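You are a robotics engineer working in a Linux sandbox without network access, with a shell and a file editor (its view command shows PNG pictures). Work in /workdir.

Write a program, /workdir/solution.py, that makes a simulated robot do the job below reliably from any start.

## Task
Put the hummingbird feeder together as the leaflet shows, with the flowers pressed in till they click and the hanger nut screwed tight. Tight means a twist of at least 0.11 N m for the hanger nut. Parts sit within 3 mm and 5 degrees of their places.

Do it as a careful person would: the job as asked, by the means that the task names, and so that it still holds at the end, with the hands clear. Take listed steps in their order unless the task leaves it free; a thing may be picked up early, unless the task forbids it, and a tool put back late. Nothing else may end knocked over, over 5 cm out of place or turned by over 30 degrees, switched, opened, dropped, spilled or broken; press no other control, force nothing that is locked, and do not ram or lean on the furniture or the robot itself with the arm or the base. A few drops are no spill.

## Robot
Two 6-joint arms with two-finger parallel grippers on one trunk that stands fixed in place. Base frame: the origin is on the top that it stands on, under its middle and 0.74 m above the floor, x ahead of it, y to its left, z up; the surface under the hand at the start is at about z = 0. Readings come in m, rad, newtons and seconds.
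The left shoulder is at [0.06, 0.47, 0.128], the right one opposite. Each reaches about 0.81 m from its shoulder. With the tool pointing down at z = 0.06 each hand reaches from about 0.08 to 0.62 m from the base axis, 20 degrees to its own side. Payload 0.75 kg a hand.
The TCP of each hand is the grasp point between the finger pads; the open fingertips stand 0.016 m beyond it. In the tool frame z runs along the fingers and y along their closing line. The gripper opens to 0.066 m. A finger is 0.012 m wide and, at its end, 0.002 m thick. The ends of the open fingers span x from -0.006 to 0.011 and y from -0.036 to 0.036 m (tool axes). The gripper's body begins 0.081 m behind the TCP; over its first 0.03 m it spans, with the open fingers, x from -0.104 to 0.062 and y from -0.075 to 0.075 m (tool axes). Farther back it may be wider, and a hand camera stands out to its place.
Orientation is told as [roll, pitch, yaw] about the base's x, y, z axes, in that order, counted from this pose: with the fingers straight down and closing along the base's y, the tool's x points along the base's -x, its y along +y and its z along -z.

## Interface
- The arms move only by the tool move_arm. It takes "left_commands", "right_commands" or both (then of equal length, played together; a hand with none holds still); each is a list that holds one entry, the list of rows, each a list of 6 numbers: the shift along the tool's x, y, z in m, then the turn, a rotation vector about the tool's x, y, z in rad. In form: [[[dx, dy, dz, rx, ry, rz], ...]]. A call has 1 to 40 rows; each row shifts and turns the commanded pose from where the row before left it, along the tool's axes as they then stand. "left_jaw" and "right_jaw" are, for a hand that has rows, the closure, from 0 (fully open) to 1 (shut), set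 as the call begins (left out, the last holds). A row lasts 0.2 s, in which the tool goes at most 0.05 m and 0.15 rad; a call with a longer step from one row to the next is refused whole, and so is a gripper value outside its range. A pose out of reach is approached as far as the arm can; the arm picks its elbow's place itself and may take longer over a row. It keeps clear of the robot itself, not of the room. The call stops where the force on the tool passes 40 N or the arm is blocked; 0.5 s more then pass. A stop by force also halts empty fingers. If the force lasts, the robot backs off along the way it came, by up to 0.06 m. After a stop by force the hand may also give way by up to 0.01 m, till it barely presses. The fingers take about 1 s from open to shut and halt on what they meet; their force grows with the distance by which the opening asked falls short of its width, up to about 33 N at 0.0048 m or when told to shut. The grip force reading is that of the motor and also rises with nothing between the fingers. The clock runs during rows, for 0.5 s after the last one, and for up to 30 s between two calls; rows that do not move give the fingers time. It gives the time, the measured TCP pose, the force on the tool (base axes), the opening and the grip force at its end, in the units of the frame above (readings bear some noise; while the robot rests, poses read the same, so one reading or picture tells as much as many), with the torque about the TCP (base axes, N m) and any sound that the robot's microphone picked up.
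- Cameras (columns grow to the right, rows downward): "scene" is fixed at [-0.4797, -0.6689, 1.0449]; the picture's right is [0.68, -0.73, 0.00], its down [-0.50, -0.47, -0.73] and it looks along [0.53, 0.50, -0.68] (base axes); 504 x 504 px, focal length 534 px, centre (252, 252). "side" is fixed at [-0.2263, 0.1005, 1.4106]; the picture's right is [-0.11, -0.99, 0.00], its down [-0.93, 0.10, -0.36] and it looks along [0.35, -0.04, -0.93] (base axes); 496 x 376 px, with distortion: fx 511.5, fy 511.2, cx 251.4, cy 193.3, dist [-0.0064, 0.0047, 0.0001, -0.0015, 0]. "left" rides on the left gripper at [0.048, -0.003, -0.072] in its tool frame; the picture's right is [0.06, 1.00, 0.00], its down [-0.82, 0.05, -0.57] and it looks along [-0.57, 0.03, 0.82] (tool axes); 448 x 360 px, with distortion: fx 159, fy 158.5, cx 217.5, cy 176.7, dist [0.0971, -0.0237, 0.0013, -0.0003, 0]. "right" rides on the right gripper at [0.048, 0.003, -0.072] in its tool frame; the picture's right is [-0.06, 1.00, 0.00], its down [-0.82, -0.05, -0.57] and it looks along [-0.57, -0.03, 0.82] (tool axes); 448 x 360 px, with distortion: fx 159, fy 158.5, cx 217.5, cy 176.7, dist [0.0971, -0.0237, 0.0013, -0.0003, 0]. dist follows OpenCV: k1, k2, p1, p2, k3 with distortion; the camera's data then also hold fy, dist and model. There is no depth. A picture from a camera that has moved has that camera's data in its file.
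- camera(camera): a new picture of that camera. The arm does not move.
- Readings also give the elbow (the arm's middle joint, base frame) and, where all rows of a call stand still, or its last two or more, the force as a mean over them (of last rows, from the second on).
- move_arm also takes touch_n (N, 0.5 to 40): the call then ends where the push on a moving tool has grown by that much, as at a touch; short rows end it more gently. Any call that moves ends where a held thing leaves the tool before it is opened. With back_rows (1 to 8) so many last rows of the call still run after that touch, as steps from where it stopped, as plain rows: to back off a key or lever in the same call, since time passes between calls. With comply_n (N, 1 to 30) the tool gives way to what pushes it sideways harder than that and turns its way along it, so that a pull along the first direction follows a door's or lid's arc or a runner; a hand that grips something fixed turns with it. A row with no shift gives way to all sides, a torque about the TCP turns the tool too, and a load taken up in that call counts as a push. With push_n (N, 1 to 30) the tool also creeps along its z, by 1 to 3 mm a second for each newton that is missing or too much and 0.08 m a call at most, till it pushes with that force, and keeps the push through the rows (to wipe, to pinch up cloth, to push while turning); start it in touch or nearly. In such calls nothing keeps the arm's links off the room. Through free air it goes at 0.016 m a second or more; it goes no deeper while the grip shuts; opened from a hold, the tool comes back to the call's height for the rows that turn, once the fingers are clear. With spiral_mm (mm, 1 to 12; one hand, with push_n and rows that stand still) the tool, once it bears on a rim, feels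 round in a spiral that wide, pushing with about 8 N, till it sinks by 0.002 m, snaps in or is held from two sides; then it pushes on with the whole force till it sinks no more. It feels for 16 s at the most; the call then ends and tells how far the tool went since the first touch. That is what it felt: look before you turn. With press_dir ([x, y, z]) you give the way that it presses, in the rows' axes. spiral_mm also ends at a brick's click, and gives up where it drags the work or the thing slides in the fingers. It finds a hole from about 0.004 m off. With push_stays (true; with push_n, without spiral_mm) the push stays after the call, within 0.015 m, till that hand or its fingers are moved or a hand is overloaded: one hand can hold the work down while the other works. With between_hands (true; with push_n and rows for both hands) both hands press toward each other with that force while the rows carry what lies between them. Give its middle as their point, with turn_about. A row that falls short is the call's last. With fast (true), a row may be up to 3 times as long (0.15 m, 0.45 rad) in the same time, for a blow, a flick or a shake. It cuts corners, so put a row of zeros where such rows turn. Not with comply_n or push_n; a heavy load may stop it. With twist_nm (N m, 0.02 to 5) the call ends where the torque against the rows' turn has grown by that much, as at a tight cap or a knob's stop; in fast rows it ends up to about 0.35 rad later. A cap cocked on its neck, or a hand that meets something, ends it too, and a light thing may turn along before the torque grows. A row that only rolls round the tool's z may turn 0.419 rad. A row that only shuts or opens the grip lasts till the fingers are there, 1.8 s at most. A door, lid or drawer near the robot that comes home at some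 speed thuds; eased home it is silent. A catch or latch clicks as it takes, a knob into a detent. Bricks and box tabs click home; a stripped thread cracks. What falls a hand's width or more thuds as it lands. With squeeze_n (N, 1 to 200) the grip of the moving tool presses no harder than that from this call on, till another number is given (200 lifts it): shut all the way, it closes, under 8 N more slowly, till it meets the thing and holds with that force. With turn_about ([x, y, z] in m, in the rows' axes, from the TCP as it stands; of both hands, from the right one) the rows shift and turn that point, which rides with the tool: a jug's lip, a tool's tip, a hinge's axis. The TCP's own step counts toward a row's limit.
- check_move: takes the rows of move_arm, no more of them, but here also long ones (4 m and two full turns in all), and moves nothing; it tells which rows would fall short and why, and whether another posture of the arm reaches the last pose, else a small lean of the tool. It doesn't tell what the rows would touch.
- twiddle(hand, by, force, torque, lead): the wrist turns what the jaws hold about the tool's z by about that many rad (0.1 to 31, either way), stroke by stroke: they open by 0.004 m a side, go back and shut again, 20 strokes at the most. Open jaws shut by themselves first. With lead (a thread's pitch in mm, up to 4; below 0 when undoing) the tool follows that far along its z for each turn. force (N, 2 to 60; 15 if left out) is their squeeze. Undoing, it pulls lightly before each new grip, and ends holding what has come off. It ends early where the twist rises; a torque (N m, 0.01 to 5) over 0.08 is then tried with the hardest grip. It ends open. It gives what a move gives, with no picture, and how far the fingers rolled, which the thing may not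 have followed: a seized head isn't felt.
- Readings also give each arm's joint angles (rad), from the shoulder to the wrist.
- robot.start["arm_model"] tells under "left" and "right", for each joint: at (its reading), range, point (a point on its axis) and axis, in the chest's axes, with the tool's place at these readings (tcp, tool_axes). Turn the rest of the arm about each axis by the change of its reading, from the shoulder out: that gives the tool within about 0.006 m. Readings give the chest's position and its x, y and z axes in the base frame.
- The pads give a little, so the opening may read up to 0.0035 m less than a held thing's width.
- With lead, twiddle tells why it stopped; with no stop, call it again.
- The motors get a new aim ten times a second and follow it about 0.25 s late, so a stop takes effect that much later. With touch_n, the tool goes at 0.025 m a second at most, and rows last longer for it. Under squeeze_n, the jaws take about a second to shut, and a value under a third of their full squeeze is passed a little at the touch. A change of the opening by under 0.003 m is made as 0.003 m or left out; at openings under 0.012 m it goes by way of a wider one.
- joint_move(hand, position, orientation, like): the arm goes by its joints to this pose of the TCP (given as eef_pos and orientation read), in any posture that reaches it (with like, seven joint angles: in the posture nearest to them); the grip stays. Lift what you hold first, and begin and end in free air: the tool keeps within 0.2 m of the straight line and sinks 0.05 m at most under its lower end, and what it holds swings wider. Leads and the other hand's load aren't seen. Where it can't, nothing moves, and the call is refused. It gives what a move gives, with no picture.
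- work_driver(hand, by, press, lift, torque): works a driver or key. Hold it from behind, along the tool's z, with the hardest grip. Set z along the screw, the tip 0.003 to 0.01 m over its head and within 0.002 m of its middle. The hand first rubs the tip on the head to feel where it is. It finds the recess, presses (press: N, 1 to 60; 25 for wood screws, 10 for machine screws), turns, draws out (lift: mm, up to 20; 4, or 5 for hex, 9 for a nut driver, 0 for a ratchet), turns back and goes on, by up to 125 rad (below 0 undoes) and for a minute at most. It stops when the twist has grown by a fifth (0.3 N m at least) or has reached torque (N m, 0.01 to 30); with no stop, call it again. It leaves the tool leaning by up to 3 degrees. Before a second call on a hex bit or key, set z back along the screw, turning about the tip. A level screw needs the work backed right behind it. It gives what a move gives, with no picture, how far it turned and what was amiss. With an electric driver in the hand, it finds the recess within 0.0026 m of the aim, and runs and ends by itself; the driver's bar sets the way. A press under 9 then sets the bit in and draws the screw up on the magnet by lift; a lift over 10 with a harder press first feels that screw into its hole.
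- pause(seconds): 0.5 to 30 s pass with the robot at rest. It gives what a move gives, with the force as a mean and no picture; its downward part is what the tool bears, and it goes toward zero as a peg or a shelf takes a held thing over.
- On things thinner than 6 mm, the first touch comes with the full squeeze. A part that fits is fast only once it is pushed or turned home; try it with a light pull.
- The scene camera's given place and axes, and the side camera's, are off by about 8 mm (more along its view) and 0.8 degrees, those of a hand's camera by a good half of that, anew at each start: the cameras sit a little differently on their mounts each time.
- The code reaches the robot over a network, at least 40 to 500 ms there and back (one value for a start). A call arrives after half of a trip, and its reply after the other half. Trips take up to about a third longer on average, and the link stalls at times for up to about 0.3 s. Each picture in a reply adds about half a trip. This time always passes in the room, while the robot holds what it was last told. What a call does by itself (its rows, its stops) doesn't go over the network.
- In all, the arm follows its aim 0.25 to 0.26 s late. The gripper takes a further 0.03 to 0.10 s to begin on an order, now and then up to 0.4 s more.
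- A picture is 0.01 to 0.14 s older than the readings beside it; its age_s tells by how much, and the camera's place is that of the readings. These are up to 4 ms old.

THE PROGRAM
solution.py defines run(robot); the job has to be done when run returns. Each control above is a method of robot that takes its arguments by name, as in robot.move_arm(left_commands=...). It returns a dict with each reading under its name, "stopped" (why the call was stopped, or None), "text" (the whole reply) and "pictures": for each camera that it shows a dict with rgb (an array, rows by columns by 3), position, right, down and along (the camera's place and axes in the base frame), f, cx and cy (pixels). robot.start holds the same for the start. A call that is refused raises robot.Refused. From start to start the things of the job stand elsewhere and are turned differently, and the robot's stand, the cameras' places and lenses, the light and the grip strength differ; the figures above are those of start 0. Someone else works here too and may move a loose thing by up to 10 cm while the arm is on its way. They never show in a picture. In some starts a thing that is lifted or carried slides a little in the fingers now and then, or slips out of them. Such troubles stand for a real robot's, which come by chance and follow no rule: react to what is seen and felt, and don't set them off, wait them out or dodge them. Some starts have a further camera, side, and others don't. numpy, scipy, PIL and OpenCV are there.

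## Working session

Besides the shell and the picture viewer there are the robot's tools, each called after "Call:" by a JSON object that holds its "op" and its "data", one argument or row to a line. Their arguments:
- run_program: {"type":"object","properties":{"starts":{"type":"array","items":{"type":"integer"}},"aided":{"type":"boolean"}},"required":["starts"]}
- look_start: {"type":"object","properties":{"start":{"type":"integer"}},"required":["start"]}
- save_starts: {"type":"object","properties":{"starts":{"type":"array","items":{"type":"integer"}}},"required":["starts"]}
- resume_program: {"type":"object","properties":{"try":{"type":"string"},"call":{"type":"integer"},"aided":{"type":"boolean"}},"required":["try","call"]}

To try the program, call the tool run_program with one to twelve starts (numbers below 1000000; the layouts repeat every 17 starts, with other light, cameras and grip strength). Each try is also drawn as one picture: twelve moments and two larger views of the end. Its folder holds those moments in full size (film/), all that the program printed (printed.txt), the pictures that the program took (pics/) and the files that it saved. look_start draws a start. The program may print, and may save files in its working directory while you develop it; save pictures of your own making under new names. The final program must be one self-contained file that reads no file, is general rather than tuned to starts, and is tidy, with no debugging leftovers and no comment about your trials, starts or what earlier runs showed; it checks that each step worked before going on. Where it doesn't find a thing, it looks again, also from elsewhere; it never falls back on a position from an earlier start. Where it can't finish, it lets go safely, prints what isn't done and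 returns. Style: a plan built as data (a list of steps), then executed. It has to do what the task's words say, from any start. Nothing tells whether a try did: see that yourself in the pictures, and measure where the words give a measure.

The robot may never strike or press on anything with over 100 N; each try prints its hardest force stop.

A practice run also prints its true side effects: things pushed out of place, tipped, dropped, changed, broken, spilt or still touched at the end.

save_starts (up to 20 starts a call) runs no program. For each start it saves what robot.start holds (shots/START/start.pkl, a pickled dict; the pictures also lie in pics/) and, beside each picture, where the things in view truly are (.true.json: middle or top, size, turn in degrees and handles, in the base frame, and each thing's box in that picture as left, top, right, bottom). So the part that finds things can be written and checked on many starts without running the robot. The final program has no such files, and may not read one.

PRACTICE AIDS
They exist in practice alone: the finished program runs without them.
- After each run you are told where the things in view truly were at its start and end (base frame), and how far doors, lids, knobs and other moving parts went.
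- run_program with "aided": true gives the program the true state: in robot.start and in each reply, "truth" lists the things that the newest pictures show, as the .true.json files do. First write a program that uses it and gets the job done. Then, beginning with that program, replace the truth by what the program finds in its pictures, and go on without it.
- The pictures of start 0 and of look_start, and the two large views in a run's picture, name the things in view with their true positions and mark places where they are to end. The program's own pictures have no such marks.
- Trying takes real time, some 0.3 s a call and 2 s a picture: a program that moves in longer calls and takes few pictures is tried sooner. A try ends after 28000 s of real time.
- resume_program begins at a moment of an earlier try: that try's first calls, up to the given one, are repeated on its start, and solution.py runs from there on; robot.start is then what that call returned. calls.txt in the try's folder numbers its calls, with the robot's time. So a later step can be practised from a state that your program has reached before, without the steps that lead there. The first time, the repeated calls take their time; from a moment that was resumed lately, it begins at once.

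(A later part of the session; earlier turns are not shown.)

View /tmp/a.png

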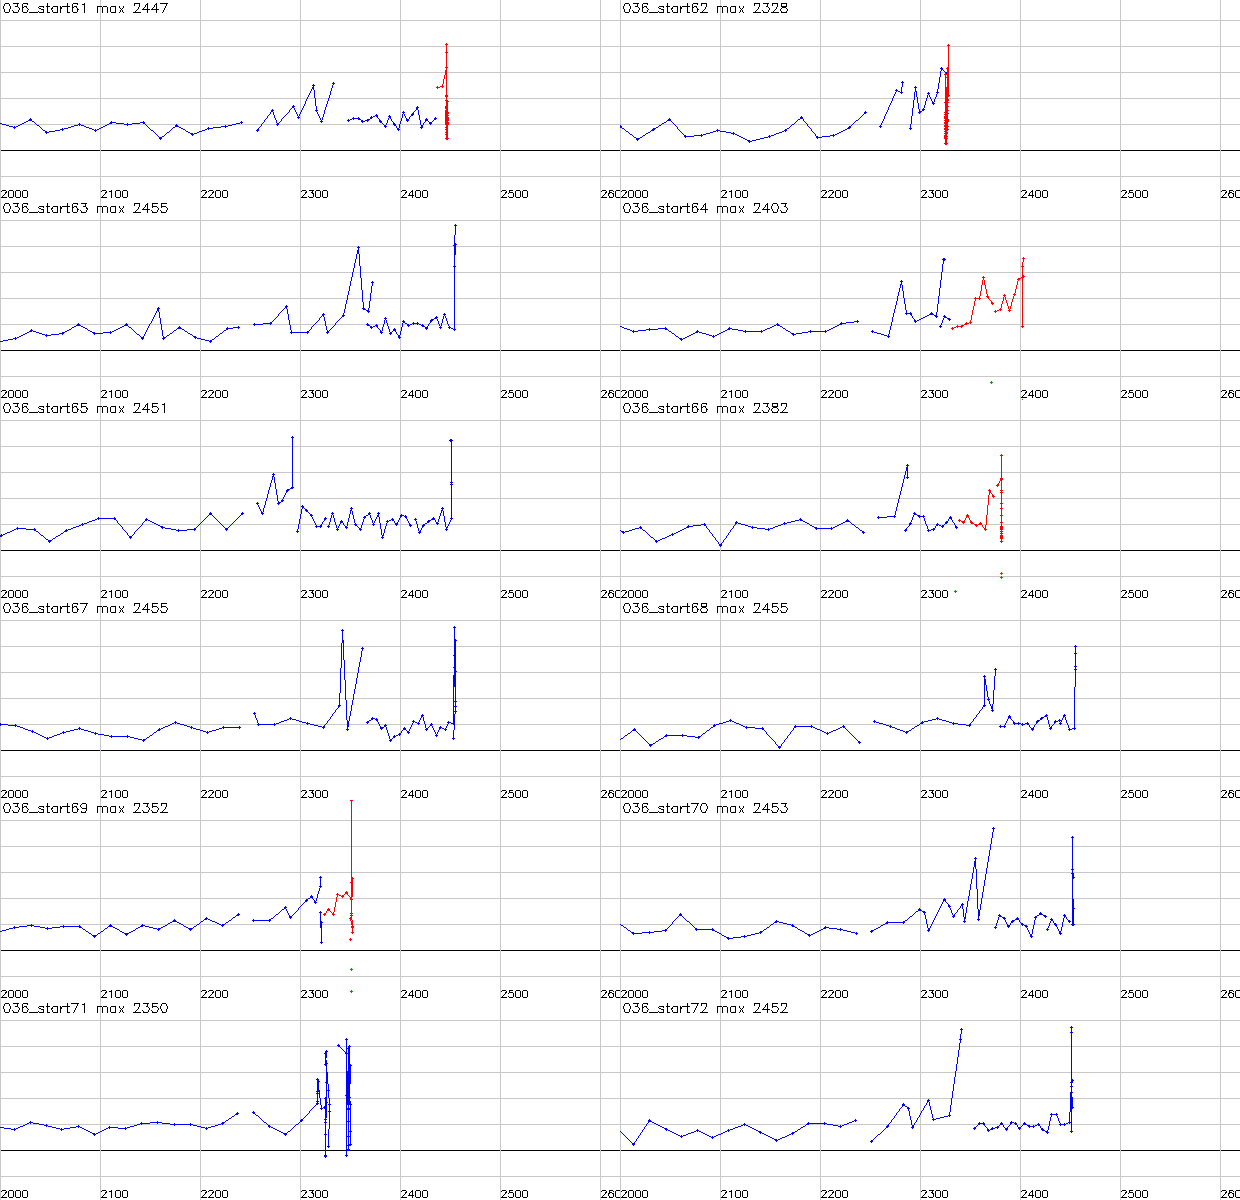

